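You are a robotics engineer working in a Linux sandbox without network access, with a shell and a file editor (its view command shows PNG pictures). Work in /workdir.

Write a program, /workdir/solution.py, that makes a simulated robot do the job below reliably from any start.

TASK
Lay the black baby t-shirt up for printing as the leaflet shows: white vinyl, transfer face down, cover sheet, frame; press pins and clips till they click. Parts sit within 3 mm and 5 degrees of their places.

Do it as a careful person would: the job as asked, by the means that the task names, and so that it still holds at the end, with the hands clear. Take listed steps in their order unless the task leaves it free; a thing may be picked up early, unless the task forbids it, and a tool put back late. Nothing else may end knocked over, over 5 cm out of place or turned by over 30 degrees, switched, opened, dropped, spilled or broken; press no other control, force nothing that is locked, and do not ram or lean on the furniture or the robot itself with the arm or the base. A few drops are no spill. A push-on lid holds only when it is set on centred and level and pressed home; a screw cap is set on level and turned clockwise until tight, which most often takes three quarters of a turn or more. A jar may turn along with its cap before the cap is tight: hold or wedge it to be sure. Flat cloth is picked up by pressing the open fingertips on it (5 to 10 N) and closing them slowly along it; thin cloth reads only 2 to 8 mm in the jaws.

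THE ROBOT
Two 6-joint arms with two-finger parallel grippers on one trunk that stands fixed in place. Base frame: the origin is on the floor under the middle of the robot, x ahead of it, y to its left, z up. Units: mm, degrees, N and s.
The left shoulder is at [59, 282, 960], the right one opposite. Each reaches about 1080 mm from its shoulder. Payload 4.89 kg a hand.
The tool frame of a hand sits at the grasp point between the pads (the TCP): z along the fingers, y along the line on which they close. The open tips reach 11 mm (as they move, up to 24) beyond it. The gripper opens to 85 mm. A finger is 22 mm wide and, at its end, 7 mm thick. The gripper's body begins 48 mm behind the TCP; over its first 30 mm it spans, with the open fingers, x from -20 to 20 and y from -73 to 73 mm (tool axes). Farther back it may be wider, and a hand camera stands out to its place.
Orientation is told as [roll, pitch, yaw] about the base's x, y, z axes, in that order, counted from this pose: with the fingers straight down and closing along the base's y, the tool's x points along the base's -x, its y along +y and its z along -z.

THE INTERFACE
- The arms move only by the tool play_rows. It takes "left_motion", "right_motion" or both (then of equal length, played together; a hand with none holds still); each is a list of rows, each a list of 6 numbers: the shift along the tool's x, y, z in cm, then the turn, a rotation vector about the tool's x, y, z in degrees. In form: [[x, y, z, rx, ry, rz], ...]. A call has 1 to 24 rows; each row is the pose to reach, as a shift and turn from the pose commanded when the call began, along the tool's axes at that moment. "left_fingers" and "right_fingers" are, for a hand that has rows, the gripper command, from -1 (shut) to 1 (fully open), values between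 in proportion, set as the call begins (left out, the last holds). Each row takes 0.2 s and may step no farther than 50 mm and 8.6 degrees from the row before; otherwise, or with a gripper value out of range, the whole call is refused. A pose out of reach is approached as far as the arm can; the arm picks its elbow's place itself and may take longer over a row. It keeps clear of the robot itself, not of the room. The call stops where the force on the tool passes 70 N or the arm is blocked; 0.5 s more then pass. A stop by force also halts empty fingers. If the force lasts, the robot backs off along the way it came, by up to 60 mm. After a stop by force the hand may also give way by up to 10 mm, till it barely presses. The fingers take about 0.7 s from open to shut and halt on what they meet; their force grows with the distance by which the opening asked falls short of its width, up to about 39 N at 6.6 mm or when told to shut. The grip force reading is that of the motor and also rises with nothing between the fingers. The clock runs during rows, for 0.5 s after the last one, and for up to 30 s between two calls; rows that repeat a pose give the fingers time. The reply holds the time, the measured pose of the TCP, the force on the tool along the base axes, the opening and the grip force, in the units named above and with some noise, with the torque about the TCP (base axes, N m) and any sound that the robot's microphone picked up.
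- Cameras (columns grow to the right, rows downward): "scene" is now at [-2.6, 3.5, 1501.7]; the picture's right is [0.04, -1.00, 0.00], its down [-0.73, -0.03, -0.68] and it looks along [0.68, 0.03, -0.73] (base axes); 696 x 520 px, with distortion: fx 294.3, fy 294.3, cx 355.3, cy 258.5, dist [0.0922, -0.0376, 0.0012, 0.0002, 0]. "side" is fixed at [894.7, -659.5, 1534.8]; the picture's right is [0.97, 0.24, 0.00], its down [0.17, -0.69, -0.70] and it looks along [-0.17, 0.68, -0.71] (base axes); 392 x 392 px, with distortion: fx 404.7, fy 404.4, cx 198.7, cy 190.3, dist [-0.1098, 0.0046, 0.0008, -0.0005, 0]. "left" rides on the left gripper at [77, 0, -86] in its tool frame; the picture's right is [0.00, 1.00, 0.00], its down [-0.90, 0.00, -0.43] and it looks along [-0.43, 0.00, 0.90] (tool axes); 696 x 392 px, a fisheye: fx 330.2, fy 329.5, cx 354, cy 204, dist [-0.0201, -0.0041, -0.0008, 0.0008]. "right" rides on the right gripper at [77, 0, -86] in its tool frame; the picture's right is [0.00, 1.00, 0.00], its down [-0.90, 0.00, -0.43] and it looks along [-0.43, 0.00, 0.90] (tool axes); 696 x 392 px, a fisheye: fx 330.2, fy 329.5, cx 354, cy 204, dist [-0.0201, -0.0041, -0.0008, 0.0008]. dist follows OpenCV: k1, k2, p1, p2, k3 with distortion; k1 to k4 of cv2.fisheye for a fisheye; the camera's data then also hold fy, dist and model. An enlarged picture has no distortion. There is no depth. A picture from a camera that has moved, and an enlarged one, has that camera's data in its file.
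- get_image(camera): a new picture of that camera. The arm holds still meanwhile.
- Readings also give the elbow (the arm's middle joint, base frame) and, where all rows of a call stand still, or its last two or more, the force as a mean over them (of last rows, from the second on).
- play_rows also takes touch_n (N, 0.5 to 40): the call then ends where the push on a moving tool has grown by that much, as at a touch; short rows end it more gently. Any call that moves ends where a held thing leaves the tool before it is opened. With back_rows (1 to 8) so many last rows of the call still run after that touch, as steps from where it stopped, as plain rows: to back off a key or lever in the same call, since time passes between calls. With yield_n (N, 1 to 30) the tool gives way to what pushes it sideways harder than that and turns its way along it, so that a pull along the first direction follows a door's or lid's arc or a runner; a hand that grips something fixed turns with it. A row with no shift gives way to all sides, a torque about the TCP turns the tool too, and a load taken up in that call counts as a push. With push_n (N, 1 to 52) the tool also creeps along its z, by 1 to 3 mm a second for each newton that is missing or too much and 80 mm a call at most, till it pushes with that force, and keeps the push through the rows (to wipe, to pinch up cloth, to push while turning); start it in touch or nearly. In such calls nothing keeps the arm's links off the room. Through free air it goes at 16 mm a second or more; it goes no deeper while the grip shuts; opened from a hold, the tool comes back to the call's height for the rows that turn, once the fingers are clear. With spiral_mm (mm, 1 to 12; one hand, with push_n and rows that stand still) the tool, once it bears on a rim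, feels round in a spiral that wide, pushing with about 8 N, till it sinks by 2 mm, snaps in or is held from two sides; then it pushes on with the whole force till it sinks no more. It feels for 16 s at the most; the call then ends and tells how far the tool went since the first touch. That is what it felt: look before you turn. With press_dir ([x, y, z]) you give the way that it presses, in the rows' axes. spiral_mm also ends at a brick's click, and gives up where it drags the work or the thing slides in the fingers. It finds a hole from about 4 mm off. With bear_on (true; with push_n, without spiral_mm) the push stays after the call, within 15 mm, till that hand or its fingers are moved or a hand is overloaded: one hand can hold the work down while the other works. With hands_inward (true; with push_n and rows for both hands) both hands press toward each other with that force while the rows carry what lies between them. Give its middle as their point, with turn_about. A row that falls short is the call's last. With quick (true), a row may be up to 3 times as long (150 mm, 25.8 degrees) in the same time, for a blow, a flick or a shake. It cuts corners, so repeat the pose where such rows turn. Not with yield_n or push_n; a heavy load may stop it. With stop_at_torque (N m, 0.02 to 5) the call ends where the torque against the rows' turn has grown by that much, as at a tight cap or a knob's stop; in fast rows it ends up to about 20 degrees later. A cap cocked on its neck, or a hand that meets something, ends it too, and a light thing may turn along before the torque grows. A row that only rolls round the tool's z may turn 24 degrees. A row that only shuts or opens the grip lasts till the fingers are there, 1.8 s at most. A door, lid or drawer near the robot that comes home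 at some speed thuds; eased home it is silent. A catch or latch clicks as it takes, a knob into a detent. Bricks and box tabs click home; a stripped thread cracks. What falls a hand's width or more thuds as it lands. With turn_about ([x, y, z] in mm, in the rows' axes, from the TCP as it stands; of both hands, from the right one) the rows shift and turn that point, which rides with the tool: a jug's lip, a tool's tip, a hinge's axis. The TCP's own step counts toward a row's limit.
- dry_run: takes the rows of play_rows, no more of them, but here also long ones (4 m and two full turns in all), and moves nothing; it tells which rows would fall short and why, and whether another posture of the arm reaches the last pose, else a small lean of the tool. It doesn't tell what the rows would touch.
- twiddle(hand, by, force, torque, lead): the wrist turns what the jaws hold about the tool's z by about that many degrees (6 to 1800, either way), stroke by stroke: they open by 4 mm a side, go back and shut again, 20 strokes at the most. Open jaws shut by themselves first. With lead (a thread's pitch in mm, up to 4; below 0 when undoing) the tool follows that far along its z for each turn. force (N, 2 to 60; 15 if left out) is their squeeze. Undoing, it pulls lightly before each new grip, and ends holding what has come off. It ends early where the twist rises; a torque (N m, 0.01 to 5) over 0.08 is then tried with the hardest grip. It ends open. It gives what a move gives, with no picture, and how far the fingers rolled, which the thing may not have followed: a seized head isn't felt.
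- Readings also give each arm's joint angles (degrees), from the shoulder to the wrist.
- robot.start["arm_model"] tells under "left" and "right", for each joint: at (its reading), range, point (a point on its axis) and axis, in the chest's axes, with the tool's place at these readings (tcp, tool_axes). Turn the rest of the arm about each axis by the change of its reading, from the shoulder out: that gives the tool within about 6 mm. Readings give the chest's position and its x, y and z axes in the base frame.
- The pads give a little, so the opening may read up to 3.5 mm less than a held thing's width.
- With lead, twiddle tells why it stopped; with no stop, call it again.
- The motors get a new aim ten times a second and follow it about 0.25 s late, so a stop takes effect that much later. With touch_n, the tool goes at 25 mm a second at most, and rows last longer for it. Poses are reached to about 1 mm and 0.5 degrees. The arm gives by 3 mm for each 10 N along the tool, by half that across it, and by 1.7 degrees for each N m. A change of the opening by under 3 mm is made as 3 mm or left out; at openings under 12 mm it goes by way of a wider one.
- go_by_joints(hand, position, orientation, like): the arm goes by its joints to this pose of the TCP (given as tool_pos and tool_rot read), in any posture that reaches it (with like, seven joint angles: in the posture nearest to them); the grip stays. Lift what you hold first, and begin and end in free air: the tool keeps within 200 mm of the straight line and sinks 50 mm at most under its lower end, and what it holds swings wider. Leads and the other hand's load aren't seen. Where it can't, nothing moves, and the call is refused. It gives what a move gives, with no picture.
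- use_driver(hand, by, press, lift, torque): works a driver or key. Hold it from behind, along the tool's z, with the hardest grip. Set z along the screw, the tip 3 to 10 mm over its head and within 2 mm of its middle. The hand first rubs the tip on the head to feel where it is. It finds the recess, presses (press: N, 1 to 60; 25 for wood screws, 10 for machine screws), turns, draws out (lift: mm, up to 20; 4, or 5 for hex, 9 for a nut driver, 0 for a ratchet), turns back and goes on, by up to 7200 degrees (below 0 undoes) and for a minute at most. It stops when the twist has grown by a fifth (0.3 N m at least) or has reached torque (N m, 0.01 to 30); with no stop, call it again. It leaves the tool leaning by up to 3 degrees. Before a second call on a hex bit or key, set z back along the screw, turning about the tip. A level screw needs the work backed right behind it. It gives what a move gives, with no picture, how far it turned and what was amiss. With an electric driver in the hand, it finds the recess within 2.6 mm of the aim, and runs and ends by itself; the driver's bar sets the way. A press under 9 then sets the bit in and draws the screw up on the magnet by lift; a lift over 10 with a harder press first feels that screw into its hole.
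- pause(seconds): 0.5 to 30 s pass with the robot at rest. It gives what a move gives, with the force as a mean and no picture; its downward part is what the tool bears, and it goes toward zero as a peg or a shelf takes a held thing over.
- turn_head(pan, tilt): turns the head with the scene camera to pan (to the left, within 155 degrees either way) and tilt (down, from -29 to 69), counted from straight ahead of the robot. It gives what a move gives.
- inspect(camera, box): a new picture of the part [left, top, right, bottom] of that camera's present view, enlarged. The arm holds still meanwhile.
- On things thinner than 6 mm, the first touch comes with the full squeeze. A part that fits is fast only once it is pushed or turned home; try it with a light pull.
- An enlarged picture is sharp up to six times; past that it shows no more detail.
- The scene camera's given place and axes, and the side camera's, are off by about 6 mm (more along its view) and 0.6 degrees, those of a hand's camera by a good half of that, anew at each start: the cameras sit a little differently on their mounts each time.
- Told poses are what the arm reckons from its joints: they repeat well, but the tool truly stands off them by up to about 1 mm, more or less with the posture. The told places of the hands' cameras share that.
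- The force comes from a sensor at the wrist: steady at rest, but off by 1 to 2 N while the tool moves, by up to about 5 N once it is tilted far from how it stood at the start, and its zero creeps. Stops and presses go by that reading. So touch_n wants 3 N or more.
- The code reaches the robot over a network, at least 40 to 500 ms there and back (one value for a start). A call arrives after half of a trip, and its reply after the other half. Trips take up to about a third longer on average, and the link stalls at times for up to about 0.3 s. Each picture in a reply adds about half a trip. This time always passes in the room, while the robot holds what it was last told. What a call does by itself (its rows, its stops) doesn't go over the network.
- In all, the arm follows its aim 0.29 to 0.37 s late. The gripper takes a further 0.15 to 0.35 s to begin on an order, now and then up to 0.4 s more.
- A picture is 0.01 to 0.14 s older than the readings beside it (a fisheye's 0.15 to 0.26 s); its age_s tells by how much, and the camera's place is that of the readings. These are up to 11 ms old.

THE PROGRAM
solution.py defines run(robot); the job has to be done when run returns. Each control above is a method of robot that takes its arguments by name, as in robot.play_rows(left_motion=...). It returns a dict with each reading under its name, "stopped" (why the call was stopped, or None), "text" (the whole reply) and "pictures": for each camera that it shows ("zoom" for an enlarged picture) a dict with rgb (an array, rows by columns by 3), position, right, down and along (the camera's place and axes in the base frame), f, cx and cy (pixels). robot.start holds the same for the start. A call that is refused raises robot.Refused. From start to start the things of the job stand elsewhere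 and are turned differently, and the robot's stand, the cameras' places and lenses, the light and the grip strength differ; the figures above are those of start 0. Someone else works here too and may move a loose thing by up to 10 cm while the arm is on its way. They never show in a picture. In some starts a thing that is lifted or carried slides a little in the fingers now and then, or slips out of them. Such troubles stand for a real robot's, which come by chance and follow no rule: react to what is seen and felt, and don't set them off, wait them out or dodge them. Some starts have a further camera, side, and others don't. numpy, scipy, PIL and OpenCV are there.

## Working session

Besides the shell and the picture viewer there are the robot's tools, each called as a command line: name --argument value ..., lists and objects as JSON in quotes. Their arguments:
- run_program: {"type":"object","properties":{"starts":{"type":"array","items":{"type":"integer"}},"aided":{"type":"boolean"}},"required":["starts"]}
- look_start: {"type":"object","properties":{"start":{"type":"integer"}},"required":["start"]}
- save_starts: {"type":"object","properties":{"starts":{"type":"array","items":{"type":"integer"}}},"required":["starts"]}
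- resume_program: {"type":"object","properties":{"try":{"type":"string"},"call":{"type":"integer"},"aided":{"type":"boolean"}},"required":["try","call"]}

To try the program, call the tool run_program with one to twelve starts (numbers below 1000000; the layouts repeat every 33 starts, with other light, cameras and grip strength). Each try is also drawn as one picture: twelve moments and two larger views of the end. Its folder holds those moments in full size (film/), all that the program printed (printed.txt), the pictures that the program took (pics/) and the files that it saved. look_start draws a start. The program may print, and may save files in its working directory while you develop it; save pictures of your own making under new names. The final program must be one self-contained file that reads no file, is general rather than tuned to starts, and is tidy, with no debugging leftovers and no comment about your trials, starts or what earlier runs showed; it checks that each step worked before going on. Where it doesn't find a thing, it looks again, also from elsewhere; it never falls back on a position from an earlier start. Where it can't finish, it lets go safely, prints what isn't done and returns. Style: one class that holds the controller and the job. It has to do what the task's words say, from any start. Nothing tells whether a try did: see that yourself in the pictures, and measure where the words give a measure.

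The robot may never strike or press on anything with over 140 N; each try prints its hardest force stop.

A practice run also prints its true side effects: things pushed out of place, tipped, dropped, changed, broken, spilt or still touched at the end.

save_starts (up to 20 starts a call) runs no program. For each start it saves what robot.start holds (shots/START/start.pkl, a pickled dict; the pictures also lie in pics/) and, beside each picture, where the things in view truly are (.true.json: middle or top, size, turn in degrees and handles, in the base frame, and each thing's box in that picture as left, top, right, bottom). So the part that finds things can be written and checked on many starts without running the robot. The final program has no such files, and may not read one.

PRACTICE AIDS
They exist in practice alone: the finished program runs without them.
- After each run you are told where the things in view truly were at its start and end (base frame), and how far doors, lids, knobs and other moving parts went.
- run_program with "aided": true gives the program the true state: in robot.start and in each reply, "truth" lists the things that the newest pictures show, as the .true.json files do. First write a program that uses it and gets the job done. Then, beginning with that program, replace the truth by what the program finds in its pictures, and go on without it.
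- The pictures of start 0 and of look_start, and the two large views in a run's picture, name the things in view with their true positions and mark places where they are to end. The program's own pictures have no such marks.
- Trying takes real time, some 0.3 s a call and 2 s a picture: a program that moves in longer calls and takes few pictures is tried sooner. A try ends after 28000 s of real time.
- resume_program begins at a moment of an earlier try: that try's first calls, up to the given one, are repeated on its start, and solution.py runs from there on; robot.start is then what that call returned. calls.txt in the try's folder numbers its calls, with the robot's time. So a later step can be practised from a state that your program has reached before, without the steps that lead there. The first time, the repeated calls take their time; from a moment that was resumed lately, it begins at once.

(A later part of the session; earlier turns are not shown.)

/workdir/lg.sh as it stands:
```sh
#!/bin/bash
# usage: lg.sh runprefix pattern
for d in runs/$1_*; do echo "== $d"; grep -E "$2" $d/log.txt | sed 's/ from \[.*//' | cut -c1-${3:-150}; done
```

```bash
cd /workdir && cat src/70_skills.py devlib.py ck.py
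```

```text
    # ------------------------------------------------------------------ measuring a part

    def corners(self, name, pose, margin):
        """Points round a thing, for a picture to take in."""
        signs = np.array(list(itertools.product((-1, 1), repeat=3)))
        return np.vstack([(signs * (row[12:15] + [margin, margin, 0])) @ row[:9].reshape(3, 3).T + row[9:12]
                          for row in self.shape(name, pose)])

    def loose(self, kind=None):
        """The parts that are still to be laid: all, or those of one kind."""
        return [name for name in self.PARTS if name not in self.laid and kind in (None, self.kind(name))]

    def restock(self):
        """Looks the table over, from other places if need be, till every loose part is found."""
        views = []
        for _ in range(3):
            views = self.survey(views) + views
            missing = self.take_stock(views)
            self.say("stock", missing, {n: self.middle(n, p)[:2].round().tolist() for n, p in self.things.items() if n not in self.laid})
            if not missing:
                return

    def locate(self, name):
        """Measures a loose part from close by."""
        kind, views = self.kind(name), []
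        near = self.middle(name, self.things[name])
        span = 115 if kind in self.FLAT else 40
        for _ in range(3):
            views.append(self.look(self.patch(self.level(*near), (-span, span, -span, span)),
                                   distance=260.0 if kind in self.FLAT else 220.0, unlike=views))
            if kind in self.FLAT:
                pose = self.spot_flat(name, views[-1:], near)
            else:
                found = self.spot_small(kind, views[-1], (name,), near, span)
                pose = max(found, key=lambda item: item[0])[1] if found else None
            if pose is not None and (kind != "pin" or self.collar_seen(views[-1], pose) > 1.5):
                self.things[name] = pose
                self.spy(name)
                return
        raise self.Astray(f"the {name} is not where it was")

    def borne_out(self, view, name, pose, screens):
        """The share of a flat part's edges that a picture bears out, along its less certain axis."""
        own, pixels, normals, strength = self.trace(view, name, pose, 1.5, screens)
        at, depth = self.project(view, self.apply(pose, own))
        agree = (np.abs(np.sum((at - pixels) * normals, axis=1)) * depth / view["f"] < 0.7) & (strength > 0.3)
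        moved = [np.abs(np.sum((self.project(view, self.apply(pose, own + axis))[0] - at) * normals, axis=1))
                 for axis in np.eye(3)[:2]]
        return min(agree[group].sum() / max(group.sum(), 10) for group in (moved[0] > moved[1], moved[0] <= moved[1]))

    def remeasure(self, name, hand):
        """Measures a resting part with the hand that is over it."""
        kind, pose, screens = self.kind(name), self.things[name], self.screens(name)
        view = self.picture(hand, self.corners(name, pose, 8))
        if kind == "pin":
            pose, share = self.fit_pin(view, pose, screens)
        elif kind == "clip":
            pose, share = self.fit([view], name, pose, [3, 3, 0.3, 0.02, 0.02, 0.02], (3.5, 2, 1.2, 1), screens)
        else:
            pose = self.fit([view], name, pose, [3, 3, 0.7, 0.05, 0.05, 1.5], (3.5, 2, 1.2, 1), screens)[0]
            share = self.borne_out(view, name, pose, screens)
        self.say("remeasure", name, round(share, 2), self.twist(np.linalg.inv(self.things[name]) @ pose))
        if share < 0.22:
            raise self.Setback(f"the {name} is not where it was")
        self.things[name] = pose

    def check_hold(self, view=None):
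        """Measures how a held flat part sits in the fingers."""
        name, hand = self.held["name"], self.held["hand"]
        pose = self.tool(hand) @ self.held["pose"]
        view = view or self.picture(hand, self.corners(name, pose, 8))
        self.spy()
        if name not in self.FLAT:
            return
        pose, share = self.fit([view], name, pose, [2, 0.2, 2, 3, 3, 1], (7, 4, 2, 1.2, 1))
        self.say("hold", round(share, 2), self.twist(np.linalg.inv(self.tool(hand) @ self.held["pose"]) @ pose))
        if share < 0.3:
            raise self.Setback(f"the {name} is not in the fingers as it should be")
        self.held["pose"] = np.linalg.inv(self.tool(hand)) @ pose

    def sight_platen(self, hand, view, screens):
        """The platen's pose as one picture shows it."""
        pose, share = self.fit([view], "platen", self.platen[hand], [1, 1, 0.5, 0.02, 0.02, 0.3], (2.5, 1.5, 1), screens)
        self.say("platen", round(share, 2), self.twist(np.linalg.inv(self.platen[hand]) @ pose))
        return pose if share > 0.4 else self.platen[hand]

    # ------------------------------------------------------------------ taking and carrying

    def come_over(self, name, hold):
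        """Brings a hand down to just over its hold on a resting thing; returns that hold's pose."""
        self.travel(hold.hand, self.raised(self.things[name] @ hold.grip, self.HOVER), hold.opening)
        self.remeasure(name, hold.hand)
        tool = self.things[name] @ hold.grip
        self.line(hold.hand, self.raised(tool, 26))
        self.settle(hold.hand, self.raised(tool, 26))
        return tool

    def pick(self, name, move):
        """Grips a resting part and lifts it."""
        hold, hand, kind = move.hold, move.hold.hand, self.kind(name)
        tool = self.come_over(name, hold)
        pose = self.things[name]
        slack = (self.tip_reach(hold.opening) - self.tip_reach(hold.width)) * tool[2, 2]
        touched = self.feel(hand, self.raised(tool, -3.5 - slack if kind == "pin" else 0.0))
        self.say("down", touched is not None, self.tool(hand)[:3, 3] - tool[:3, 3], self.force(hand))
        if touched and self.tool(hand)[2, 3] > tool[2, 3] + 2.5:
            raise self.Setback(f"the fingers met something over the {name}")
        if kind == "pin":
            pose = self.raised(pose, self.tool(hand)[2, 3] - tool[2, 3] + 0.8 + slack)
            if slack > 1:
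                self.rows(hand, [self.raised(self.tool(hand), slack + 0.5)] * 2)
        self.set_fingers(hand, hold.width - 5 if hold.width > 40 else 0.0)
        self.say("width", self.state[hand + "_width"], self.state[hand + "_grip_force"], self.force(hand))
        held = np.linalg.inv(self.tool(hand)) @ pose
        held[1, 3] = np.linalg.inv(hold.grip)[1, 3]
        if not self.gripping(hold):
            self.set_fingers(hand, hold.opening)
            raise self.Setback(f"the fingers missed the {name}")
        self.held = dict(name=name, hand=hand, pose=held, hold=hold, origin=self.shifted(self.things.pop(name), move.out))
        start = self.tool(hand)
        if np.any(move.out):
            self.line(hand, self.raised(start, 3), step=2.0)
            self.line(hand, self.shifted(start, move.out + (0, 0, 3)), step=3.0)
        start = self.shifted(start, move.out)
        self.line(hand, self.raised(start, 14), step=4.0)
        self.line(hand, self.raised(start, self.lifts(name)[-1][2]))
        self.say("lifted", self.opening(hand), self.force(hand), self.state[hand + "_wrist_torque"])
        self.check_hold()

    def gripping(self, hold):
        """Whether the fingers' opening fits a hold."""
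        return max(0.35 * hold.width, hold.width - 7) < self.opening(hold.hand) < hold.width + 3

    def carry_pose(self, pose):
        """The tool pose that puts the held part at a pose."""
        return pose @ np.linalg.inv(self.held["pose"])

    def let_go(self):
        """Opens the fingers and lifts the hand off."""
        held, self.held = self.held, None
        hand = held["hand"]
        self.things[held["name"]] = self.tool(hand) @ held["pose"]
        self.set_fingers(hand, held["hold"].opening)
        self.rise(hand, self.HOVER)

    def set_down(self, goal, check=True):
        """Puts the held thing on the table."""
        name, hand = self.held["name"], self.held["hand"]
        self.travel(hand, self.raised(self.carry_pose(goal), self.carry_height(name, goal)))
        if check:
            self.check_hold()
        tool = self.carry_pose(goal)
        self.line(hand, self.raised(tool, 24))
        self.feel(hand, self.raised(tool, -4))
        self.say("set down", self.tool(hand)[:3, 3] - tool[:3, 3])
        self.let_go()
        self.things[name] = goal

    def drag(self, name, move):
        """Presses the fingertips on a thing and draws it along the table."""
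        hand, shift = move.hold.hand, move.goal[:3, 3] - self.things[name][:3, 3]
        tool = self.come_over(name, move.hold)
        zero = self.force(hand)[2]
        if not self.feel(hand, self.raised(tool, -5)) or self.tool(hand)[2, 3] > tool[2, 3] + 3:
            raise self.Setback(f"the fingertips did not land on the {name}")
        for _ in range(6):
            missing = 10 - (self.force(hand)[2] - zero)
            if missing < 2:
                break
            self.rows(hand, [self.raised(self.tool(hand), -0.3 * missing)] * 2)
        self.say("drag", self.tool(hand)[2, 3] - tool[2, 3], self.force(hand))
        self.line(hand, self.shifted(self.tool(hand), shift), step=4.0)
        self.say("dragged", self.force(hand))
        self.things[name] = self.shifted(self.things[name], shift)
        self.rise(hand, self.HOVER)

    # ------------------------------------------------------------------ laying and pressing home

    def aim_flat(self, place, height):
        """Measures the held flat part and the platen in one picture; returns the tool pose for a height over a place."""
        name, hand = self.held["name"], self.held["hand"]
        pose = self.tool(hand) @ self.held["pose"]
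        view = self.picture(hand, np.vstack([self.corners(name, pose, 5), self.corners("platen", self.platen[hand], 0)]))
        self.check_hold(view)
        platen = self.sight_platen(hand, view, np.vstack([self.clutter("platen"), self.shape(name, pose)]))
        return self.carry_pose(self.raised(platen @ place, height))

    def lay_flat(self, goal):
        """Lowers the held flat part to its place on the platen."""
        name, hand = self.held["name"], self.held["hand"]
        place = np.linalg.inv(self.things["platen"]) @ goal
        entry = self.PIN_TOP + 4 - place[2, 3]
        self.travel(hand, self.carry_pose(self.raised(self.platen[hand] @ place, self.carry_height(name, goal))))
        if name == "pad":
            # Squeezed, the pad's near edge stands out farther than its corner marks allow.
            entry, place = 9.0, place @ self.level(0, -2.2, 0)
        self.line(hand, self.aim_flat(place, entry + 8), step=6.0)
        tool = self.aim_flat(place, 0.0)
        self.line(hand, self.raised(tool, entry), step=6.0)
        self.settle(hand, self.raised(tool, entry), 0.4)
        self.feel(hand, self.raised(tool, -6), 4.0, 1.2)
        for _ in range(3):
            self.say("laid", self.twist(np.linalg.inv(self.platen[hand] @ place) @ self.tool(hand) @ self.held["pose"]), self.force(hand))
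            if self.tool(hand)[2, 3] < tool[2, 3] + (2.5 if name == "pad" else 4.5):
                break
            if not self.wiggle(hand, self.raised(tool, -6), 8.0):
                self.feel(hand, self.raised(tool, -6), 4.0, 1.2)
        else:
            self.rise(hand, 58 - self.tool(hand)[2, 3] + tool[2, 3] - place[2, 3])
            raise self.Setback(f"the {name} does not go down")
        self.let_go()
        view = self.picture(hand, self.corners(name, goal, 8))
        pose, share = self.fit([view], name, goal, [2, 2, 3, 2, 2, 1], (4, 2, 1.2, 1))
        self.say("rests", round(share, 2), self.twist(np.linalg.inv(goal) @ pose))
        self.things[name] = goal
        self.spy(name)

    def press(self, hand, floor, rim):
        """Presses down ever harder till a click is heard, or till it bears hard above the rim's height."""
        zero, self.heard = self.force(hand)[2], ""
        self.feel(hand, self.raised(self.tool(hand), floor - self.tool(hand)[2, 3]), 4.0, 1.0)
        log = []  # dev
        for _ in range(24):
            push = self.force(hand)[2] - zero
            log.append(f"{push:.0f}@{self.tool(hand)[2, 3] - floor - 2:.1f}")  # dev
            if self.clicked() or push > 50 or (push > 20 and self.tool(hand)[2, 3] > rim):
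                break
            self.rows(hand, [self.raised(self.tool(hand), -depth) for depth in (1.0, 2.0, 2.0)])
        self.say("   push", *log)
        return self.clicked()

    def clicked(self):
        return re.search(r"heard:.*(snap|click)", self.heard) is not None

    def push_home(self, goal):
        """Sets the held pin into its hole or the held clip onto its post and presses till it clicks."""
        name, hand = self.held["name"], self.held["hand"]
        entry = self.PIN_STUB if self.kind(name) == "pin" else self.POST_TOP - self.CLIP_SEAT
        place = self.platen[hand] @ np.linalg.inv(self.things["platen"]) @ goal
        self.travel(hand, self.raised(self.carry_pose(place), self.carry_height(name, goal)))
        self.check_hold()
        tool = self.carry_pose(place)
        for aside in self.SEARCH:
            over = self.shifted(tool, (*aside, entry + 3))
            self.line(hand, over)
            self.settle(hand, over, 0.4)
            self.picture(hand, self.corners(name, self.raised(place, entry), 14))  # dev
            self.spy()
            clicked = self.press(hand, tool[2, 3] - 2, tool[2, 3] + entry - 2.5)
            if clicked or self.tool(hand)[2, 3] < tool[2, 3] + entry - 2.5:
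                break
            self.line(hand, over)
        else:
            self.rise(hand, self.HOVER - entry)
            raise self.Setback(f"the {name} does not find its place")
        self.say("pushed", clicked, self.twist(np.linalg.inv(place) @ self.tool(hand) @ self.held["pose"]), self.opening(hand))
        self.ease_off(hand)
        self.let_go()
        self.things[name] = goal
        self.picture(hand, self.corners(name, place, 14))  # dev
        self.spy(name)
        if not clicked and not self.press_on_top(name):
            raise self.Astray(f"the {name} did not click")

    def press_on_top(self, name):
        """Presses a pin or clip that stands in its place home with the shut fingertips."""
        top = self.ROUND[self.kind(name)][-1][0]
        tips = [self.Hold(0.0, None, self.level(0, 0, 0, yaw) @ self.tool_pose((0, 3.7, top), 0), 0.0, 0.0)
                for yaw in range(0, 360, 20)]
        for hold in self.holds(name, tips, self.things[name], self.clutter(name), self.lifts(name))[:1]:
            tool = self.platen[hold.hand] @ np.linalg.inv(self.things["platen"]) @ self.things[name] @ hold.grip
            self.travel(hold.hand, self.raised(tool, self.HOVER), 0.0)
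            self.line(hold.hand, self.raised(tool, 14))
            self.settle(hold.hand, self.raised(tool, 14))
            clicked = self.press(hold.hand, tool[2, 3] - 2, np.inf)
            self.rise(hold.hand, self.HOVER)
            return clicked
        return False

    def ease_off(self, hand, left=3.0):
        """Takes back a downward push."""
        for _ in range(6):
            push = self.force(hand)[2] - left
            if push < 1:
                return
            self.rows(hand, [self.raised(self.tool(hand), 0.3 * push)] * 2)

    # ------------------------------------------------------------------ the job

    def choose(self, kind):
        """Of the loose parts of a kind, the one that is easiest to lay."""
        names = [name for name in self.loose(kind) if name in self.things]
        if not names:
            raise self.Astray(f"the {self.loose(kind)[0]} was not found")
        return min(names, key=lambda name: min([move.hold.cost for move in self.plan_lay(
            name, self.things[name], self.clutter(name))], default=np.inf)) if len(names) > 1 else names[0]

    def carry_out(self, name, move):
        """Makes a planned move, and notes its hold if it goes wrong."""
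        self.say("MOVE", name, move.how, move.hold.hand, "lean", np.degrees(np.arcsin((self.things[name] @ move.hold.grip)[2, 0])).round(), "w", move.hold.width, "out", move.out, "from", self.show(self.things[name]), "goal", self.show(move.goal))
        try:
            if move.how == "drag":
                self.drag(name, move)
                return
            self.pick(name, move)
            if move.how == "shift":
                self.set_down(move.goal)
                return
            (self.lay_flat if name in self.FLAT else self.push_home)(move.goal)
            self.laid.append(name)
        except self.Setback:
            self.failed.append((name, move.hold))
            raise

    def advance(self, kind):
        """Makes one move toward laying a part of a kind, or keeps a clip from being hemmed in by it."""
        for name in self.hemmed_in() if kind in ("pad", "shirt") else ():
            self.locate(name)
            move = self.passable(name, self.plan_shift(name, self.things[name], self.clutter(name)))
            if move:
                self.carry_out(name, move)
                return
        name = self.choose(kind)
        self.locate(name)
        thing, move = self.next_move(name)
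        if thing != name:
            self.locate(thing)
            thing, move = self.next_move(name)
        if move is None:
            raise self.Astray(f"no way was found to take the {name}")
        self.carry_out(thing, move)

    def clear_hands(self):
        """Puts back whatever is held and lifts both hands clear of the table."""
        if self.held:
            try:
                self.set_down(self.held["origin"], check=False)
            except self.Setback:
                if self.held:
                    self.feel(self.held["hand"], self.raised(self.tool(self.held["hand"]), -150), step=4.0)
                    self.let_go()
        for hand in self.HANDS:
            low = self.table[2, 3] + 95 - self.tool(hand)[2, 3]
            if low > 0:
                self.rise(hand, low)

    def lay_up(self):
        """Lays all parts in their order."""
        setbacks, look_over = collections.Counter(), len(self.things) < 2
        for _ in range(90):
            if not self.loose():
                return
            self.checkpoint(look_over)
            try:
                if look_over:
                    self.restock()
                    look_over = False
                    continue
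                self.advance(self.kind(self.loose()[0]))
            except self.Setback as setback:
                self.say("SETBACK", setback)
                self.clear_hands()
                look_over = isinstance(setback, self.Astray)
                setbacks[len(self.laid)] += 1
                if setbacks[len(self.laid)] > 6:
                    raise

import pickle, time, traceback
np.set_printoptions(suppress=True, precision=2, linewidth=250)
CK=None; STOP=None
class Dev(LayUp):
    def __init__(self, robot):
        if 'left' not in robot.start.get('pictures',{}) or 'right' not in robot.start['pictures']:
            robot.start['pictures']={h:dict(f=330.2,cx=354,cy=204) for h in self.HANDS}
        super().__init__(robot); self.cks={}; self.log=[]; self.truth=[]; self.ncall=0; self.t0=time.time()
        plain=robot.inspect
        def inspect(**k):
            r=plain(**k); self.truth=r.get('truth') or []; return r
        robot.inspect=inspect
    def say(self,*a): print(f"[{self.ncall} t={self.state['time']:.0f}]",*a,flush=True,file=open('log.txt','a'))
    def note(self, r):
        self.ncall+=1
        known=('time','left_','right_','chest','head pan','left joints','right joints','hardest press')
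        extra=[l for l in r['text'].split('\n') if not l.startswith(known) and 'changed by as much as was asked' not in l]
        super().note(r)
        if extra: self.say('   >>',' | '.join(extra)[:300], self.state['left_width'], self.state['right_width'])
        return r
    def enlarged(self, camera, box):
        keep={}
        def grab(rgb): keep['rgb']=rgb; return LayUp.tones(rgb)
        self.tones=grab
        v=super().enlarged(camera, box); self.ncall+=1
        v['n']=self.ncall; v['jpg']=cv2.imencode('.png',keep['rgb'])[1]
        self.log.append({**{k:x for k,x in v.items() if k not in('tones','fingers')},'tag':[f.name for f in traceback.extract_stack()][-6:-1],'things':dict(self.things),'laid':list(self.laid),'held':{k:(tuple(x) if k=='hold' else x) for k,x in self.held.items()} if self.held else None,
            'tool':None if camera=='scene' else self.tool(camera),'opening':None if camera=='scene' else self.opening(camera),'lens_error':dict(self.lens_error),'truth':self.truth})
        return v
    def dump(self):
        pickle.dump(dict(views=self.log,lens_error=self.lens_error,platen=self.platen,table=self.table,wood=self.wood,things=self.things,laid=self.laid,cks=self.cks),open('log.pkl','wb'))
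    def centre(self,name,pose):
        k=self.kind(name)
        if k in self.ROUND: return self.middle(name,pose)
        o={'pad':24.5,'shirt':28.5,'frame':0}.get(k,-10)
        return self.apply(pose,(0,o,max(t[5] for t in self.FLAT[k]['tabs'])/2))
    def spy(self,name=None):
        pose=self.things[name] if name else self.tool(self.held['hand'])@self.held['pose']
        name=name or self.held['name']; c=self.centre(name,pose)
        ts=[t for t in self.truth if self.NM.get(t['name'])==self.kind(name)]
        if ts:
            t=min(ts,key=lambda t:np.linalg.norm(t['centre']-c))
            self.say('      true-model',name,(t['centre']-c).round(1),'tilt',t['tilt'],round(self.tilt_of(pose)),'yaw',t['yaw'],round(self.yaw_of(pose)))
    def show(self,T): return np.r_[T[:3,3],self.yaw_of(T),self.tilt_of(T)].round()
    NM={'silicone pad':'pad','black baby t-shirt':'shirt','white vinyl sheet':'vinyl','sunrise transfer card':'transfer','brown cover sheet':'cover','hold-down frame':'frame','pin block':'block','register pin':'pin','push clip':'clip'}
    KEYS=('lenses','lens_error','wood','platen','things','laid')
    def checkpoint(self,tag):
        import copy
        tag=f'c{len(self.cks)}'
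        if STOP and STOP(self): raise SystemExit
        self.cks[tag]=(self.state['time'],copy.deepcopy({k:getattr(self,k) for k in self.KEYS})); self.say('==',tag,len(self.laid))
    def restore(self,blob):
        import base64
        for k,v in pickle.loads(base64.b64decode(blob)).items(): setattr(self,k,v)
        self.set_platen(self.things['platen'])
# usage: ck.py run tag  -> appends CK to solution.py, prints the call number
import sys,pickle,base64,re
run,tag=sys.argv[1:3]; t,st=pickle.load(open(f'runs/{run}/log.pkl','rb'))['cks'][tag]
open('solution.py','a').write(f"\nCK={base64.b64encode(pickle.dumps(st))!r}\n")
print(t); L=open(f'runs/{run}/calls.txt').read().split('\n')
for l in L:
    m=re.findall(r'[\d.]+',l)
    if len(m)>1 and abs(float(m[1])-t)<1.5: print(l[:100])
```

```bash
cd /workdir && for s in 33 34 35; do echo "=== $s"; cut -c1-210 runs/025_start$s/log.txt | head -70; done
```

```text
=== 33
[22 t=46] calibrated right 0.84 [732.3   49.79 742.7 ]
[40 t=84] calibrated left 0.78 [731.55  49.94 742.19]
[40 t=84] == c0 0
[57 t=128] stock [] {'platen': [732.0, 50.0], 'pad': [730.0, 251.0], 'shirt': [976.0, 296.0], 'vinyl': [799.0, -183.0], 'transfer': [940.0, -173.0], 'cover': [626.0, -186.0], 'frame': [926.0, 63.0], 'clip 1': [
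[57 t=128] == c1 0
[62 t=156]       true-model clip 4 [-0.4 -0.5 -0.2] tilt 0 0 yaw 1.0 0
[62 t=156] MOVE clip 4 shift left lean 0.0 w 16.0 out [4. 0. 0.] from [846. 105. 720.  -0.   0.] goal [865. 226. 720. -90.   0.]
[64 t=161] remeasure clip 4 1.0 [-1.17 -0.12 -0.01 -0.   -0.   -0.  ]
[68 t=170] down False [ 0.07 -0.01  0.3 ] [-0.4  0.  -0.2]
[69 t=172] width 16.1 42.9 [-0.4 -0.2 -0.2]
[73 t=178] lifted 16.1 [ 0.1  0.3 -0.7] [-0.07, 0.01, 0.0]
[74 t=178]       true-model clip 4 [ 0.5 -0.2 -0.4] tilt 0 0 yaw 1.0 0
[76 t=182]       true-model clip 4 [ 0.8 -0.4 -0.3] tilt 0 0 yaw -66.0 -90
[78 t=189] set down [-0.03 -0.36 -0.21]
[80 t=192] == c2 0
[82 t=197]       true-model pad [0.8 0.2 0.1] tilt 0 0 yaw -9.0 -8
[82 t=197] MOVE pad shift left lean 0.0 w 26 out [0. 0. 0.] from [727. 234. 720.  -8.   0.] goal [710. 243. 720. -90.   0.]
[85 t=209] remeasure pad 0.75 [ 0.2  -0.08  0.29 -0.    0.   -0.01]
[89 t=218] down False [ 0.06 -0.28 -0.74] [ 0.5 -0.8 -0.2]
[90 t=220] width 21.6 42.8 [0.2 0.9 1.2]
[92 t=223] lifted 21.6 [-0.2  0.1 -1.4] [0.0, -0.08, 0.0]
[93 t=223]       true-model pad [-1.   1.  -0.6] tilt 0 1 yaw -9.0 -8
[93 t=223] hold 0.8 [-1.32 -0.02 -0.47 -0.58  0.05 -0.18]
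[95 t=227]       true-model pad [ 0.4 -0.2  0.1] tilt 1 0 yaw -90.0 -90
[95 t=227] hold 0.85 [ 0.19 -0.06 -0.11  0.07 -0.05  0.11]
[97 t=234] set down [ 0.19 -0.36 -1.29]
[99 t=238] == c3 0
[101 t=242]       true-model pad [ 0.9 -0.5  0.1] tilt 0 0 yaw -90.0 -90
[101 t=242] MOVE pad lay left lean 0.0 w 3.0 out [0. 0. 0.] from [710. 243. 720. -90.   0.] goal [732.  50. 742. -90.   0.]
[103 t=246] remeasure pad 0.87 [-0.22  0.28  0.24 -0.01 -0.   -0.02]
[108 t=257] down False [-0.23 -0.01 -0.  ] [0.1 0.1 0.7]
[109 t=258] width 3.3 38.7 [0.3 0.3 0.6]
[111 t=262] lifted 3.3 [ 0.2  0.  -1.3] [-0.05, -0.02, 0.0]
[112 t=262]       true-model pad [ 1.2 -0.8 -0.3] tilt 1 0 yaw -90.0 -90
[112 t=262] hold 0.98 [ 0.35  0.05 -1.03  0.49 -0.07  0.17]
[114 t=265]       true-model pad [ 1.1 -0.3  0.6] tilt 0 0 yaw -90.0 -90
[114 t=265] hold 0.96 [-0.23  0.06 -0.27 -0.27 -0.08  0.05]
[114 t=265] platen 0.9 [-0.2   0.19  0.03 -0.    0.    0.03]
[116 t=268]       true-model pad [ 0.5 -0.8  1. ] tilt 0 0 yaw -90.0 -90
[116 t=268] hold 0.8 [-0.01  0.02  0.51  0.49 -0.66  0.08]
[116 t=268] platen 0.9 [-0.33 -0.16 -0.2   0.    0.    0.04]
[120 t=275] laid [-0.18  0.11  2.27 -0.   -0.41 -0.02] [0.  0.1 0.5]
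[121 t=278] laid [-0.1  -0.7   1.62  0.3  -0.41  0.08] [0.2 0.1 0.7]
[122 t=281] laid [-0.59 -0.61  3.66 -0.5   0.3  -0.21] [-2.9  3.8  2.4]
[124 t=285] SETBACK the pad does not go down
[127 t=294] set down [-0.39 -0.22  1.24]
[130 t=299] == c4 0
[132 t=305]       true-model pad [0.9 0.3 0. ] tilt 0 0 yaw -90.0 -90
[132 t=305] MOVE pad lay left lean -0.0 w 3.0 out [0. 0. 0.] from [710. 242. 720. -90.   0.] goal [732.  50. 742. -90.   0.]
[134 t=310] remeasure pad 0.79 [ 0.04 -0.14  0.37 -0.    0.   -0.05]
[138 t=319] down False [ 0.04 -0.28 -1.12] [0.4 0.1 0.4]
[139 t=321] width 3.3 38.1 [ 0.1  0.7 -0.3]
[140 t=323] SETBACK the pad left the fingers
[141 t=324]    >> stopped in row 3 (left hand): the held thing left the tool; the commanded pose is now the measured one 0.0 85.1
[142 t=325] == c5 0
[159 t=368] stock [] {'platen': [732.0, 50.0], 'pad': [728.0, 241.0], 'shirt': [977.0, 296.0], 'vinyl': [799.0, -183.0], 'transfer': [940.0, -173.0], 'cover': [626.0, -186.0], 'frame': [926.0, 63.0], 'clip 1': 
[159 t=368] == c6 0
[164 t=392]       true-model pad [ 0.5  0.2 -0. ] tilt 0 0 yaw -90.0 -90
[164 t=392] MOVE pad lay left lean 0.0 w 3.0 out [0. 0. 0.] from [710. 241. 720. -90.   0.] goal [732.  50. 742. -90.   0.]
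[166 t=398] remeasure pad 0.88 [-0.54  0.23  0.25 -0.01 -0.   -0.02]
[168 t=404] down False [ 0.13 -0.17 -0.14] [ 0.  -0.4  0.5]
[169 t=405] width 3.3 38.2 [ 0.6 -0.4  0.3]
[171 t=409] lifted 3.3 [-0.1 -0.5 -1.6] [0.03, -0.08, 0.0]
[172 t=409]       true-model pad [ 0.8 -1.1 -1.1] tilt 0 0 yaw -90.0 -90
[172 t=409] hold 0.97 [ 0.68  0.09 -1.12  0.67 -0.12  0.31]
[174 t=412]       true-model pad [0.7 0.  0.3] tilt 0 0 yaw -90.0 -90
[174 t=412] hold 0.97 [-0.23  0.04 -0.25 -0.34 -0.05  0.11]
[174 t=412] platen 0.89 [-0.14  0.22  0.03 -0.    0.    0.04]
[176 t=415]       true-model pad [ 0.9 -1.   0.8] tilt 0 0 yaw -90.0 -90
[176 t=415] hold 0.83 [ 0.03  0.03  0.56  0.45 -0.59  0.01]
=== 34
[22 t=50] calibrated right 0.93 [ 731.75 -100.13  742.22]
[39 t=91] calibrated left 0.45 [731.76 -96.62 742.39]
[59 t=137] calibrated right 0.93 [ 731.9  -100.18  742.31]
[76 t=179] calibrated left 0.87 [ 732.18 -100.05  742.1 ]
[76 t=179] == c0 0
[91 t=218] stock [] {'platen': [732.0, -100.0], 'pad': [724.0, 148.0], 'shirt': [1017.0, 143.0], 'vinyl': [798.0, -326.0], 'transfer': [940.0, -322.0], 'cover': [659.0, -321.0], 'frame': [911.0, -110.0], 'clip 
[91 t=218] == c1 0
[95 t=242]       true-model pad [-0.3  0.1 -0.3] tilt 0 0 yaw -92.0 -92
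[95 t=242] MOVE pad lay right lean 16.0 w 3.0 out [0. 0. 0.] from [707. 149. 721. -92.   0.] goal [ 732. -100.  742.  -90.    0.]
[100 t=260] remeasure pad 0.88 [ 0.16 -0.55  0.37 -0.   -0.   -0.02]
[103 t=268] down False [ 0.33 -0.15  0.52] [ 0.4 -0.1  0.1]
[104 t=270] width 3.1 39.6 [ 0.6 -0.1 -0.5]
[106 t=274] lifted 3.1 [ 0.7 -0.1 -1.4] [-0.03, 0.04, -0.02]
[107 t=274]       true-model pad [ 1.2  0.2 -0.2] tilt 0 0 yaw -92.0 -92
[107 t=274] hold 0.96 [-0.17  0.09 -0.36  0.19 -0.18 -0.03]
[109 t=278]       true-model pad [ 1.1 -0.6 -0.2] tilt 0 0 yaw -91.0 -91
[109 t=278] hold 0.95 [ 0.08  0.05  0.27  0.71  0.11 -0.18]
[109 t=278] platen 0.93 [-0.44 -0.13 -0.19  0.    0.   -0.  ]
[111 t=281]       true-model pad [ 0.9 -0.  -1.6] tilt 1 0 yaw -90.0 -90
[111 t=281] hold 0.77 [ 0.04  0.02  0.29  0.11 -0.3   0.18]
[111 t=281] platen 0.88 [-0.44 -0.39 -0.04 -0.    0.    0.  ]
[114 t=287] laid [-0.29 -0.35  4.06 -0.05 -0.17 -0.02] [ 0.8 -0.4  0.4]
[115 t=289] laid [-0.06 -0.25  4.54 -0.05  0.33 -0.02] [1.3 0.6 3. ]
[116 t=292] laid [ 0.1   0.15  4.21 -0.05  0.03 -0.02] [1.  0.  0.6]
[118 t=297] SETBACK the pad does not go down
[121 t=307] set down [ 0.58 -0.39  2.54]
[124 t=312] == c2 0
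[126 t=316]       true-model pad [-0.2  0.6 -0.2] tilt 0 0 yaw -92.0 -92
[126 t=316] MOVE pad lay right lean -16.0 w 3.0 out [0. 0. 0.] from [708. 148. 720. -92.   0.] goal [ 732. -100.  742.  -90.    0.]
[130 t=330] remeasure pad 0.0 [ 0.  0. -0.  0.  0.  0.]
[130 t=330] SETBACK the pad is not where it was
[131 t=332] == c3 0
[133 t=337]       true-model pad [-0.2 -0.2 -0.4] tilt 0 0 yaw -90.0 -90
[133 t=337] MOVE pad lay right lean -8.0 w 3.0 out [0. 0. 0.] from [698.  92. 721. -90.   0.] goal [ 732. -100.  742.  -90.    0.]
[137 t=353] remeasure pad 0.83 [-0.45 -0.31 -0.17 -0.   -0.    0.  ]
[139 t=360] down False [ 0.57 -0.29 -0.18] [ 0.2 -0.7  0.3]
[140 t=362] width 3.1 39.5 [ 0.3 -0.6  0. ]
[142 t=366] lifted 3.1 [-0.5  0.3 -1.4] [-0.09, -0.13, 0.02]
[143 t=366]       true-model pad [ 0.2 -0.  -1.3] tilt 0 0 yaw -90.0 -90
[143 t=366] hold 1.0 [ 0.14  0.05 -0.6   0.65 -0.21  0.08]
[145 t=370]       true-model pad [ 0.2 -0.3 -1.3] tilt 0 0 yaw -90.0 -90
[145 t=370] hold 0.96 [ 0.11  0.06 -0.25 -0.46 -0.09  0.27]
[145 t=370] platen 0.87 [-0.2  -0.18  0.08 -0.    0.    0.04]
[147 t=373]       true-model pad [ 0.7 -0.1 -1. ] tilt 1 0 yaw -90.0 -90
[147 t=373] hold 0.79 [ 0.05 -0.01  0.24  0.43 -0.29 -0.05]
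[147 t=373] platen 0.85 [-0.44  0.07  0.05  0.   -0.    0.05]
[151 t=380] laid [-0.08  0.58  2.71 -0.27 -0.09  0.12] [-0.3 -0.2  0.4]
[154 t=384] rests 0.85 [-1.07  0.35  2.14 -0.04 -0.52  0.1 ]
[154 t=384]       true-model pad [0.3 1.  1.1] tilt 0 0 yaw -90.0 -90
[154 t=384] == c4 1
[159 t=403]       true-model pin 1 [ 0.1 -0.5  0.1] tilt 95 95 yaw 148.0 148
[159 t=403] MOVE pin 1 lay right lean 45.0 w 8.0 out [0. 0. 0.] from [877.  60. 728. 148.  95.] goal [ 732. -173.  731.   90.    0.]
[164 t=424] remeasure pin 1 0.51 [ 0.  0.  0. -0. -0.  0.]
[168 t=436] down True [ 0.63 -0.87 -1.41] [ 2.7 -2.1  0.4]
[169 t=437] width 8.0 43.7 [ 2.4 -1.6  0. ]
[171 t=441] lifted 8.0 [ 2.5 -1.6 -1. ] [0.08, 0.18, 0.07]
[172 t=441]       true-model pin 1 [ 0.4 -0.2  0.6] tilt 95 95 yaw 143.0 148
[175 t=451]       true-model pin 1 [0.1 0.  0.4] tilt 1 0 yaw -89.0 90
[181 t=459]       true-model pin 1 [ 0.6 -0.2  0.1] tilt 1 0 yaw -90.0 90
[190 t=474]    >> heard: snap 85.0 8.0
[190 t=474]    push -0@9.4 5@9.4 8@8.3 8@6.7 12@6.0 14@5.3 17@5.0 21@4.3 17@0.5
[190 t=474] pushed True [ 0.05 -0.8   0.66 -0.09 -0.5  -0.18] 8.0
[196 t=482]       true-model pin 1 [-0.3  0.1  1.4] tilt 1 0 yaw -89.0 90
[196 t=482] == c5 2
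[198 t=486]       true-model pin 2 [-0.4  0.8  0.1] tilt 95 95 yaw -107.0 -107
[198 t=486] MOVE pin 2 shift right lean 0.0 w 47.0 out [-4.  0.  0.] from [ 657.  -38.  728. -107.   95.] goal [735.  64. 728. 150.  95.]
[200 t=492] remeasure pin 2 0.6 [-0.   -0.94  0.   -1.06 -0.   -0.09]
[202 t=500] down True [ 0.11 -0.15 -3.38] [ 0.3 -0.4  0.5]
[204 t=503] width 45.8 16.5 [-0.3 -0.5 -0.5]
[208 t=510] lifted 45.8 [ 0.  -0.1 -1.2] [0.01, 0.01, 0.01]
=== 35
[21 t=46] calibrated right 0.76 [782.53  48.67 743.06]
[39 t=89] calibrated left 0.85 [782.32  49.94 742.46]
[39 t=89] == c0 0
[54 t=128] stock [] {'platen': [782.0, 50.0], 'pad': [768.0, 252.0], 'shirt': [1016.0, 309.0], 'vinyl': [844.0, -188.0], 'transfer': [990.0, -173.0], 'cover': [689.0, -168.0], 'frame': [937.0, 40.0], 'clip 1': 
[54 t=128] == c1 0
[58 t=153]       true-model pad [-0.4  0.3 -0.4] tilt 0 0 yaw -92.0 -92
[58 t=153] MOVE pad lay left lean -8.0 w 3.0 out [0. 0. 0.] from [750. 253. 721. -92.   0.] goal [782.  50. 742. -90.   0.]
[60 t=158] remeasure pad 0.81 [-0.37 -0.3   0.61 -0.01  0.    0.01]
[63 t=167] down False [-0.61  0.11  0.48] [-0.5  0.   0.4]
[64 t=169] width 3.2 38.5 [-0.3  0.2  0.6]
[66 t=173] lifted 3.2 [ 0.4  0.3 -1.4] [-0.08, 0.02, -0.03]
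[67 t=173]       true-model pad [-0.1  0.1 -1.2] tilt 0 0 yaw -92.0 -92
[67 t=173] hold 0.88 [-0.02  0.04  0.41 -0.06  0.03 -0.12]
[69 t=177]       true-model pad [ 0.5  0.1 -1.6] tilt 0 0 yaw -90.0 -90
[69 t=177] hold 0.96 [-0.05  0.04 -0.24 -0.49 -0.17  0.09]
[69 t=177] platen 0.73 [-0.26  0.13  0.03 -0.    0.   -0.05]
[71 t=180]       true-model pad [ 0.4 -0.6 -1.5] tilt 0 0 yaw -90.0 -90
[71 t=180] hold 0.76 [-0.14 -0.02  0.54  0.46 -0.2  -0.2 ]
[71 t=180] platen 0.75 [-0.34 -0.17  0.07 -0.    0.   -0.04]
[77 t=191] laid [-0.55 -0.48  2.85  0.    0.06  0.02] [-0.3  0.   0.2]
[78 t=195] laid [-0.12 -0.22  2.62  0.   -0.14 -0.08] [0.  0.4 0.2]
[79 t=199] laid [ 0.04 -0.43  2.13  0.2  -0.34 -0.05] [-0.3  0.2  0.8]
[81 t=205] SETBACK the pad does not go down
[84 t=215] set down [0.68 0.22 0.87]
[87 t=220] == c2 0
[89 t=226]       true-model pad [-0.2  0.  -0.6] tilt 0 0 yaw -92.0 -92
[89 t=226] MOVE pad lay left lean 8.0 w 3.0 out [0. 0. 0.] from [751. 253. 721. -92.   0.] goal [782.  50. 742. -90.   0.]
[91 t=232] remeasure pad 0.84 [-0.41 -0.16  0.61 -0.   -0.    0.04]
[93 t=239] down False [ 0.97 -0.21 -0.25] [-0.1  0.4  0.2]
[94 t=240] width 3.2 38.2 [-0.1  0.2  0.5]
[96 t=245] lifted 3.2 [-0.5 -0.2 -1.5] [-0.02, -0.12, -0.01]
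[97 t=245]       true-model pad [ 0.6 -0.5 -2.1] tilt 0 0 yaw -92.0 -92
[97 t=245] hold 1.0 [ 0.25  0.02 -1.02  0.2  -0.15  0.04]
[99 t=249]       true-model pad [ 0.4 -0.5 -1.4] tilt 0 0 yaw -90.0 -90
[99 t=249] hold 1.0 [-0.09  0.01 -0.15 -0.53  0.22 -0.06]
[99 t=249] platen 0.75 [ 0.11 -0.39  0.1  -0.   -0.   -0.07]
[101 t=252]       true-model pad [-0.  -0.6 -1.1] tilt 1 0 yaw -90.0 -90
[101 t=252] hold 0.92 [ 0.08 -0.    0.02 -0.76  0.61 -0.27]
[101 t=252] platen 0.65 [-0.04 -0.54  0.1   0.   -0.   -0.06]
[103 t=257] laid [-0.35 -1.27  0.28 -0.6   0.58 -0.07] [ 0.4 -0.1  0.3]
[106 t=261] rests 0.79 [-0.53 -0.17  2.32 -0.61  0.19 -0.1 ]
[106 t=261]       true-model pad [-0.8  0.   0.8] tilt 0 0 yaw -90.0 -90
[106 t=261] == c3 1
[108 t=266]       true-model pin 1 [ 0.3  1.  -0.3] tilt 95 95 yaw 179.0 178
[108 t=266] MOVE pin 1 lay right lean -40.0 w 8.0 out [0. 0. 0.] from [693. -52. 728. 178.  95.] goal [782. -23. 731.  90.   0.]
[113 t=283] remeasure pin 1 0.33 [-0.02 -0.08  0.27  0.53 -0.    0.05]
[117 t=294] down True [-0.27  0.6  -0.78] [-0.3  0.9  1.1]
[118 t=296] width 8.0 42.7 [-0.8  1.1  0.7]
[120 t=300] lifted 8.0 [-0.8  0.4 -0.1] [-0.03, -0.12, -0.09]
[121 t=300]       true-model pin 1 [ 0.9  1.2 -1.1] tilt 95 95 yaw -179.0 178
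[124 t=310]       true-model pin 1 [-0.3  1.  -0.3] tilt 1 0 yaw -90.0 90
[130 t=318]       true-model pin 1 [ 0.1  1.  -0.1] tilt 1 0 yaw -90.0 90
[138 t=332]    >> heard: snap 84.8 8.0
[138 t=332]    push 2@9.3 4@8.9 6@8.2 7@6.5 11@5.6 13@5.2 16@4.7 11@0.4
[138 t=332] pushed True [ 0.16 -0.11  0.47 -0.39 -0.3  -0.09] 8.0
[144 t=340]       true-model pin 1 [-0.4  0.1  1. ] tilt 1 0 yaw -91.0 90
[144 t=340] == c4 2
[149 t=357]       true-model pin 2 [-0.2 -0.1 -0.3] tilt 95 95 yaw 75.0 71
[149 t=357] MOVE pin 2 shift right lean -40.0 w 13.0 out [0. 0. 0.] from [650. 360. 728.  71.  95.] goal [629.  71. 728. -60.  95.]
[154 t=379] remeasure pin 2 0.31 [ 0.12 -0.5  -1.39  0.    0.   -0.  ]
[159 t=392] down True [ 0.26 -0.74 -0.68] [ 0.2 -1.   2.7]
[160 t=393] width 12.8 43.0 [-0.3 -0.9  2.3]
[162 t=397] lifted 12.8 [ 0.1 -1.2  1.1] [0.02, 0.06, 0.04]
[163 t=397]       true-model pin 2 [-0.7  1.3 -0.9] tilt 95 95 yaw 80.0 71
[165 t=403]       true-model pin 2 [-0.8  0.5 -1.2] tilt 95 95 yaw -54.0 -60
[167 t=410] set down [-0.    0.04  0.6 ]
[169 t=414] == c5 2
[171 t=417]       true-model pin 2 [ 0.2  1.6 -0.3] tilt 95 95 yaw 20.0 -63
[171 t=417] MOVE pin 2 lay right lean 45.0 w 8.0 out [0. 0. 0.] from [632.  72. 728. -63.  95.] goal [782. 123. 731.  60.   0.]
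[173 t=421] remeasure pin 2 0.41 [-0.03  1.44  0.3   2.56 -0.    0.23]
```

```bash
cd /workdir && ./lg.sh 025 "SETBACK|>>|MOVE" 130 | grep -v "heard: snap"
```

```text
== runs/025_start33
[62 t=156] MOVE clip 4 shift left lean 0.0 w 16.0 out [4. 0. 0.]
[82 t=197] MOVE pad shift left lean 0.0 w 26 out [0. 0. 0.]
[101 t=242] MOVE pad lay left lean 0.0 w 3.0 out [0. 0. 0.]
[124 t=285] SETBACK the pad does not go down
[132 t=305] MOVE pad lay left lean -0.0 w 3.0 out [0. 0. 0.]
[140 t=323] SETBACK the pad left the fingers
[141 t=324]    >> stopped in row 3 (left hand): the held thing left the tool; the commanded pose is now the measured one 0.0 85.1
[164 t=392] MOVE pad lay left lean 0.0 w 3.0 out [0. 0. 0.]
[183 t=433] SETBACK the pad does not go down
[191 t=453] MOVE pad lay left lean -0.0 w 3.0 out [0. 0. 0.]
[216 t=496] MOVE pin 2 lay right lean -40.0 w 8.0 out [-2.  0.  0.]
[256 t=568] MOVE pin 1 shift left lean -0.0 w 13.0 out [0. 0. 0.]
[276 t=616] MOVE pin 1 lay left lean 45.0 w 8.0 out [0. 0. 0.]
== runs/025_start34
[95 t=242] MOVE pad lay right lean 16.0 w 3.0 out [0. 0. 0.]
[118 t=297] SETBACK the pad does not go down
[126 t=316] MOVE pad lay right lean -16.0 w 3.0 out [0. 0. 0.]
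[130 t=330] SETBACK the pad is not where it was
[133 t=337] MOVE pad lay right lean -8.0 w 3.0 out [0. 0. 0.]
[159 t=403] MOVE pin 1 lay right lean 45.0 w 8.0 out [0. 0. 0.]
[198 t=486] MOVE pin 2 shift right lean 0.0 w 47.0 out [-4.  0.  0.]
[210 t=512]    >> stopped in row 5 (right hand): the held thing left the tool; the commanded pose is now the measured one 85.0 42.
[210 t=512] SETBACK the right hand was stopped on its way
[222 t=539] SETBACK the pin 2 is not where it was
[241 t=596] MOVE pin 2 lay right lean 50.0 w 8.0 out [0. 0. 0.]
== runs/025_start35
[58 t=153] MOVE pad lay left lean -8.0 w 3.0 out [0. 0. 0.]
[81 t=205] SETBACK the pad does not go down
[89 t=226] MOVE pad lay left lean 8.0 w 3.0 out [0. 0. 0.]
[108 t=266] MOVE pin 1 lay right lean -40.0 w 8.0 out [0. 0. 0.]
[149 t=357] MOVE pin 2 shift right lean -40.0 w 13.0 out [0. 0. 0.]
[171 t=417] MOVE pin 2 lay right lean 45.0 w 8.0 out [0. 0. 0.]
== runs/025_start36
[58 t=157] MOVE pad lay left lean -0.0 w 3.0 out [0. 0. 0.]
[80 t=202] SETBACK the pad does not go down
[88 t=221] MOVE pad lay left lean 0.0 w 3.0 out [0. 0. 0.]
[108 t=265] MOVE pin 1 lay right lean 45.0 w 8.0 out [0. 0. 0.]
[146 t=349] MOVE pin 2 shift left lean -0.0 w 13.0 out [0. 0. 0.]
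[165 t=397] MOVE pin 2 lay left lean 45.0 w 8.0 out [0. 0. 0.]
== runs/025_start37
[57 t=133] SETBACK no way was found to take the pad
[76 t=192] SETBACK no way was found to take the pad
[95 t=249] SETBACK no way was found to take the pad
[114 t=307] SETBACK no way was found to take the pad
[133 t=366] SETBACK no way was found to take the pad
[152 t=424] SETBACK no way was found to take the pad
[171 t=481] SETBACK no way was found to take the pad
== runs/025_start39
[58 t=146] MOVE pad lay right lean 16.0 w 3.0 out [0. 0. 0.]
[81 t=199] SETBACK the pad does not go down
[89 t=218] MOVE pad lay right lean -16.0 w 3.0 out [0. 0. 0.]
[114 t=270] MOVE pin 1 shift right lean -0.0 w 8.0 out [0. 0. 0.]
[116 t=278] SETBACK the pin 1 is not where it was
[119 t=282] MOVE pin 1 shift right lean 0.0 w 8.0 out [0. 4. 0.]
[140 t=333] MOVE pin 1 lay right lean 40.0 w 8.0 out [0. 0. 0.]
[175 t=401] MOVE pin 2 shift right lean 0.0 w 47.0 out [-4.  0.  0.]
[194 t=442] MOVE pin 2 lay right lean 45.0 w 8.0 out [0. 0. 0.]
[196 t=448] SETBACK the pin 2 is not where it was
[199 t=454] MOVE pin 2 lay right lean -35.0 w 8.0 out [0. 0. 0.]
== runs/025_start40
[58 t=134] MOVE pad lay right lean 24.0 w 3.0 out [0. 0. 0.]
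[83 t=187] SETBACK the pad does not go down
[94 t=218] MOVE pad lay right lean -24.0 w 3.0 out [0. 0. 0.]
[106 t=248]    >> stopped in row 5 (right hand): the held thing left the tool; the commanded pose is now the measured one 85.1 0.0
[106 t=248] SETBACK the pad left the fingers
[127 t=312] MOVE pad shift left lean 0.0 w 3.0 out [0. 0. 0.]
[144 t=352] MOVE pad lay right lean -0.0 w 3.0 out [0. 0. 0.]
[169 t=409] SETBACK the pad does not go down
[181 t=443] MOVE pad lay right lean -0.0 w 3.0 out [0. 0. 0.]
[208 t=498] MOVE pin 1 lay right lean -40.0 w 8.0 out [0. 0. 0.]
[244 t=559] MOVE pin 2 shift left lean -0.0 w 13.0 out [0. 0. 0.]
[266 t=605] MOVE pin 2 lay left lean 45.0 w 8.0 out [0. 0. 0.]
== runs/025_start50
[59 t=140] MOVE pad lay left lean -8.0 w 3.0 out [0. 0. 0.]
[79 t=176] SETBACK the pad does not go down
[88 t=198] MOVE pad lay left lean 8.0 w 3.0 out [0. 0. 0.]
[108 t=232] MOVE pin 1 lay right lean 45.0 w 8.0 out [0. 0. 0.]
[152 t=306] MOVE pin 2 shift left lean -0.0 w 47.0 out [-4.  0.  0.]
[175 t=354] MOVE pin 2 lay right lean 45.0 w 8.0 out [0. 0. 0.]
```

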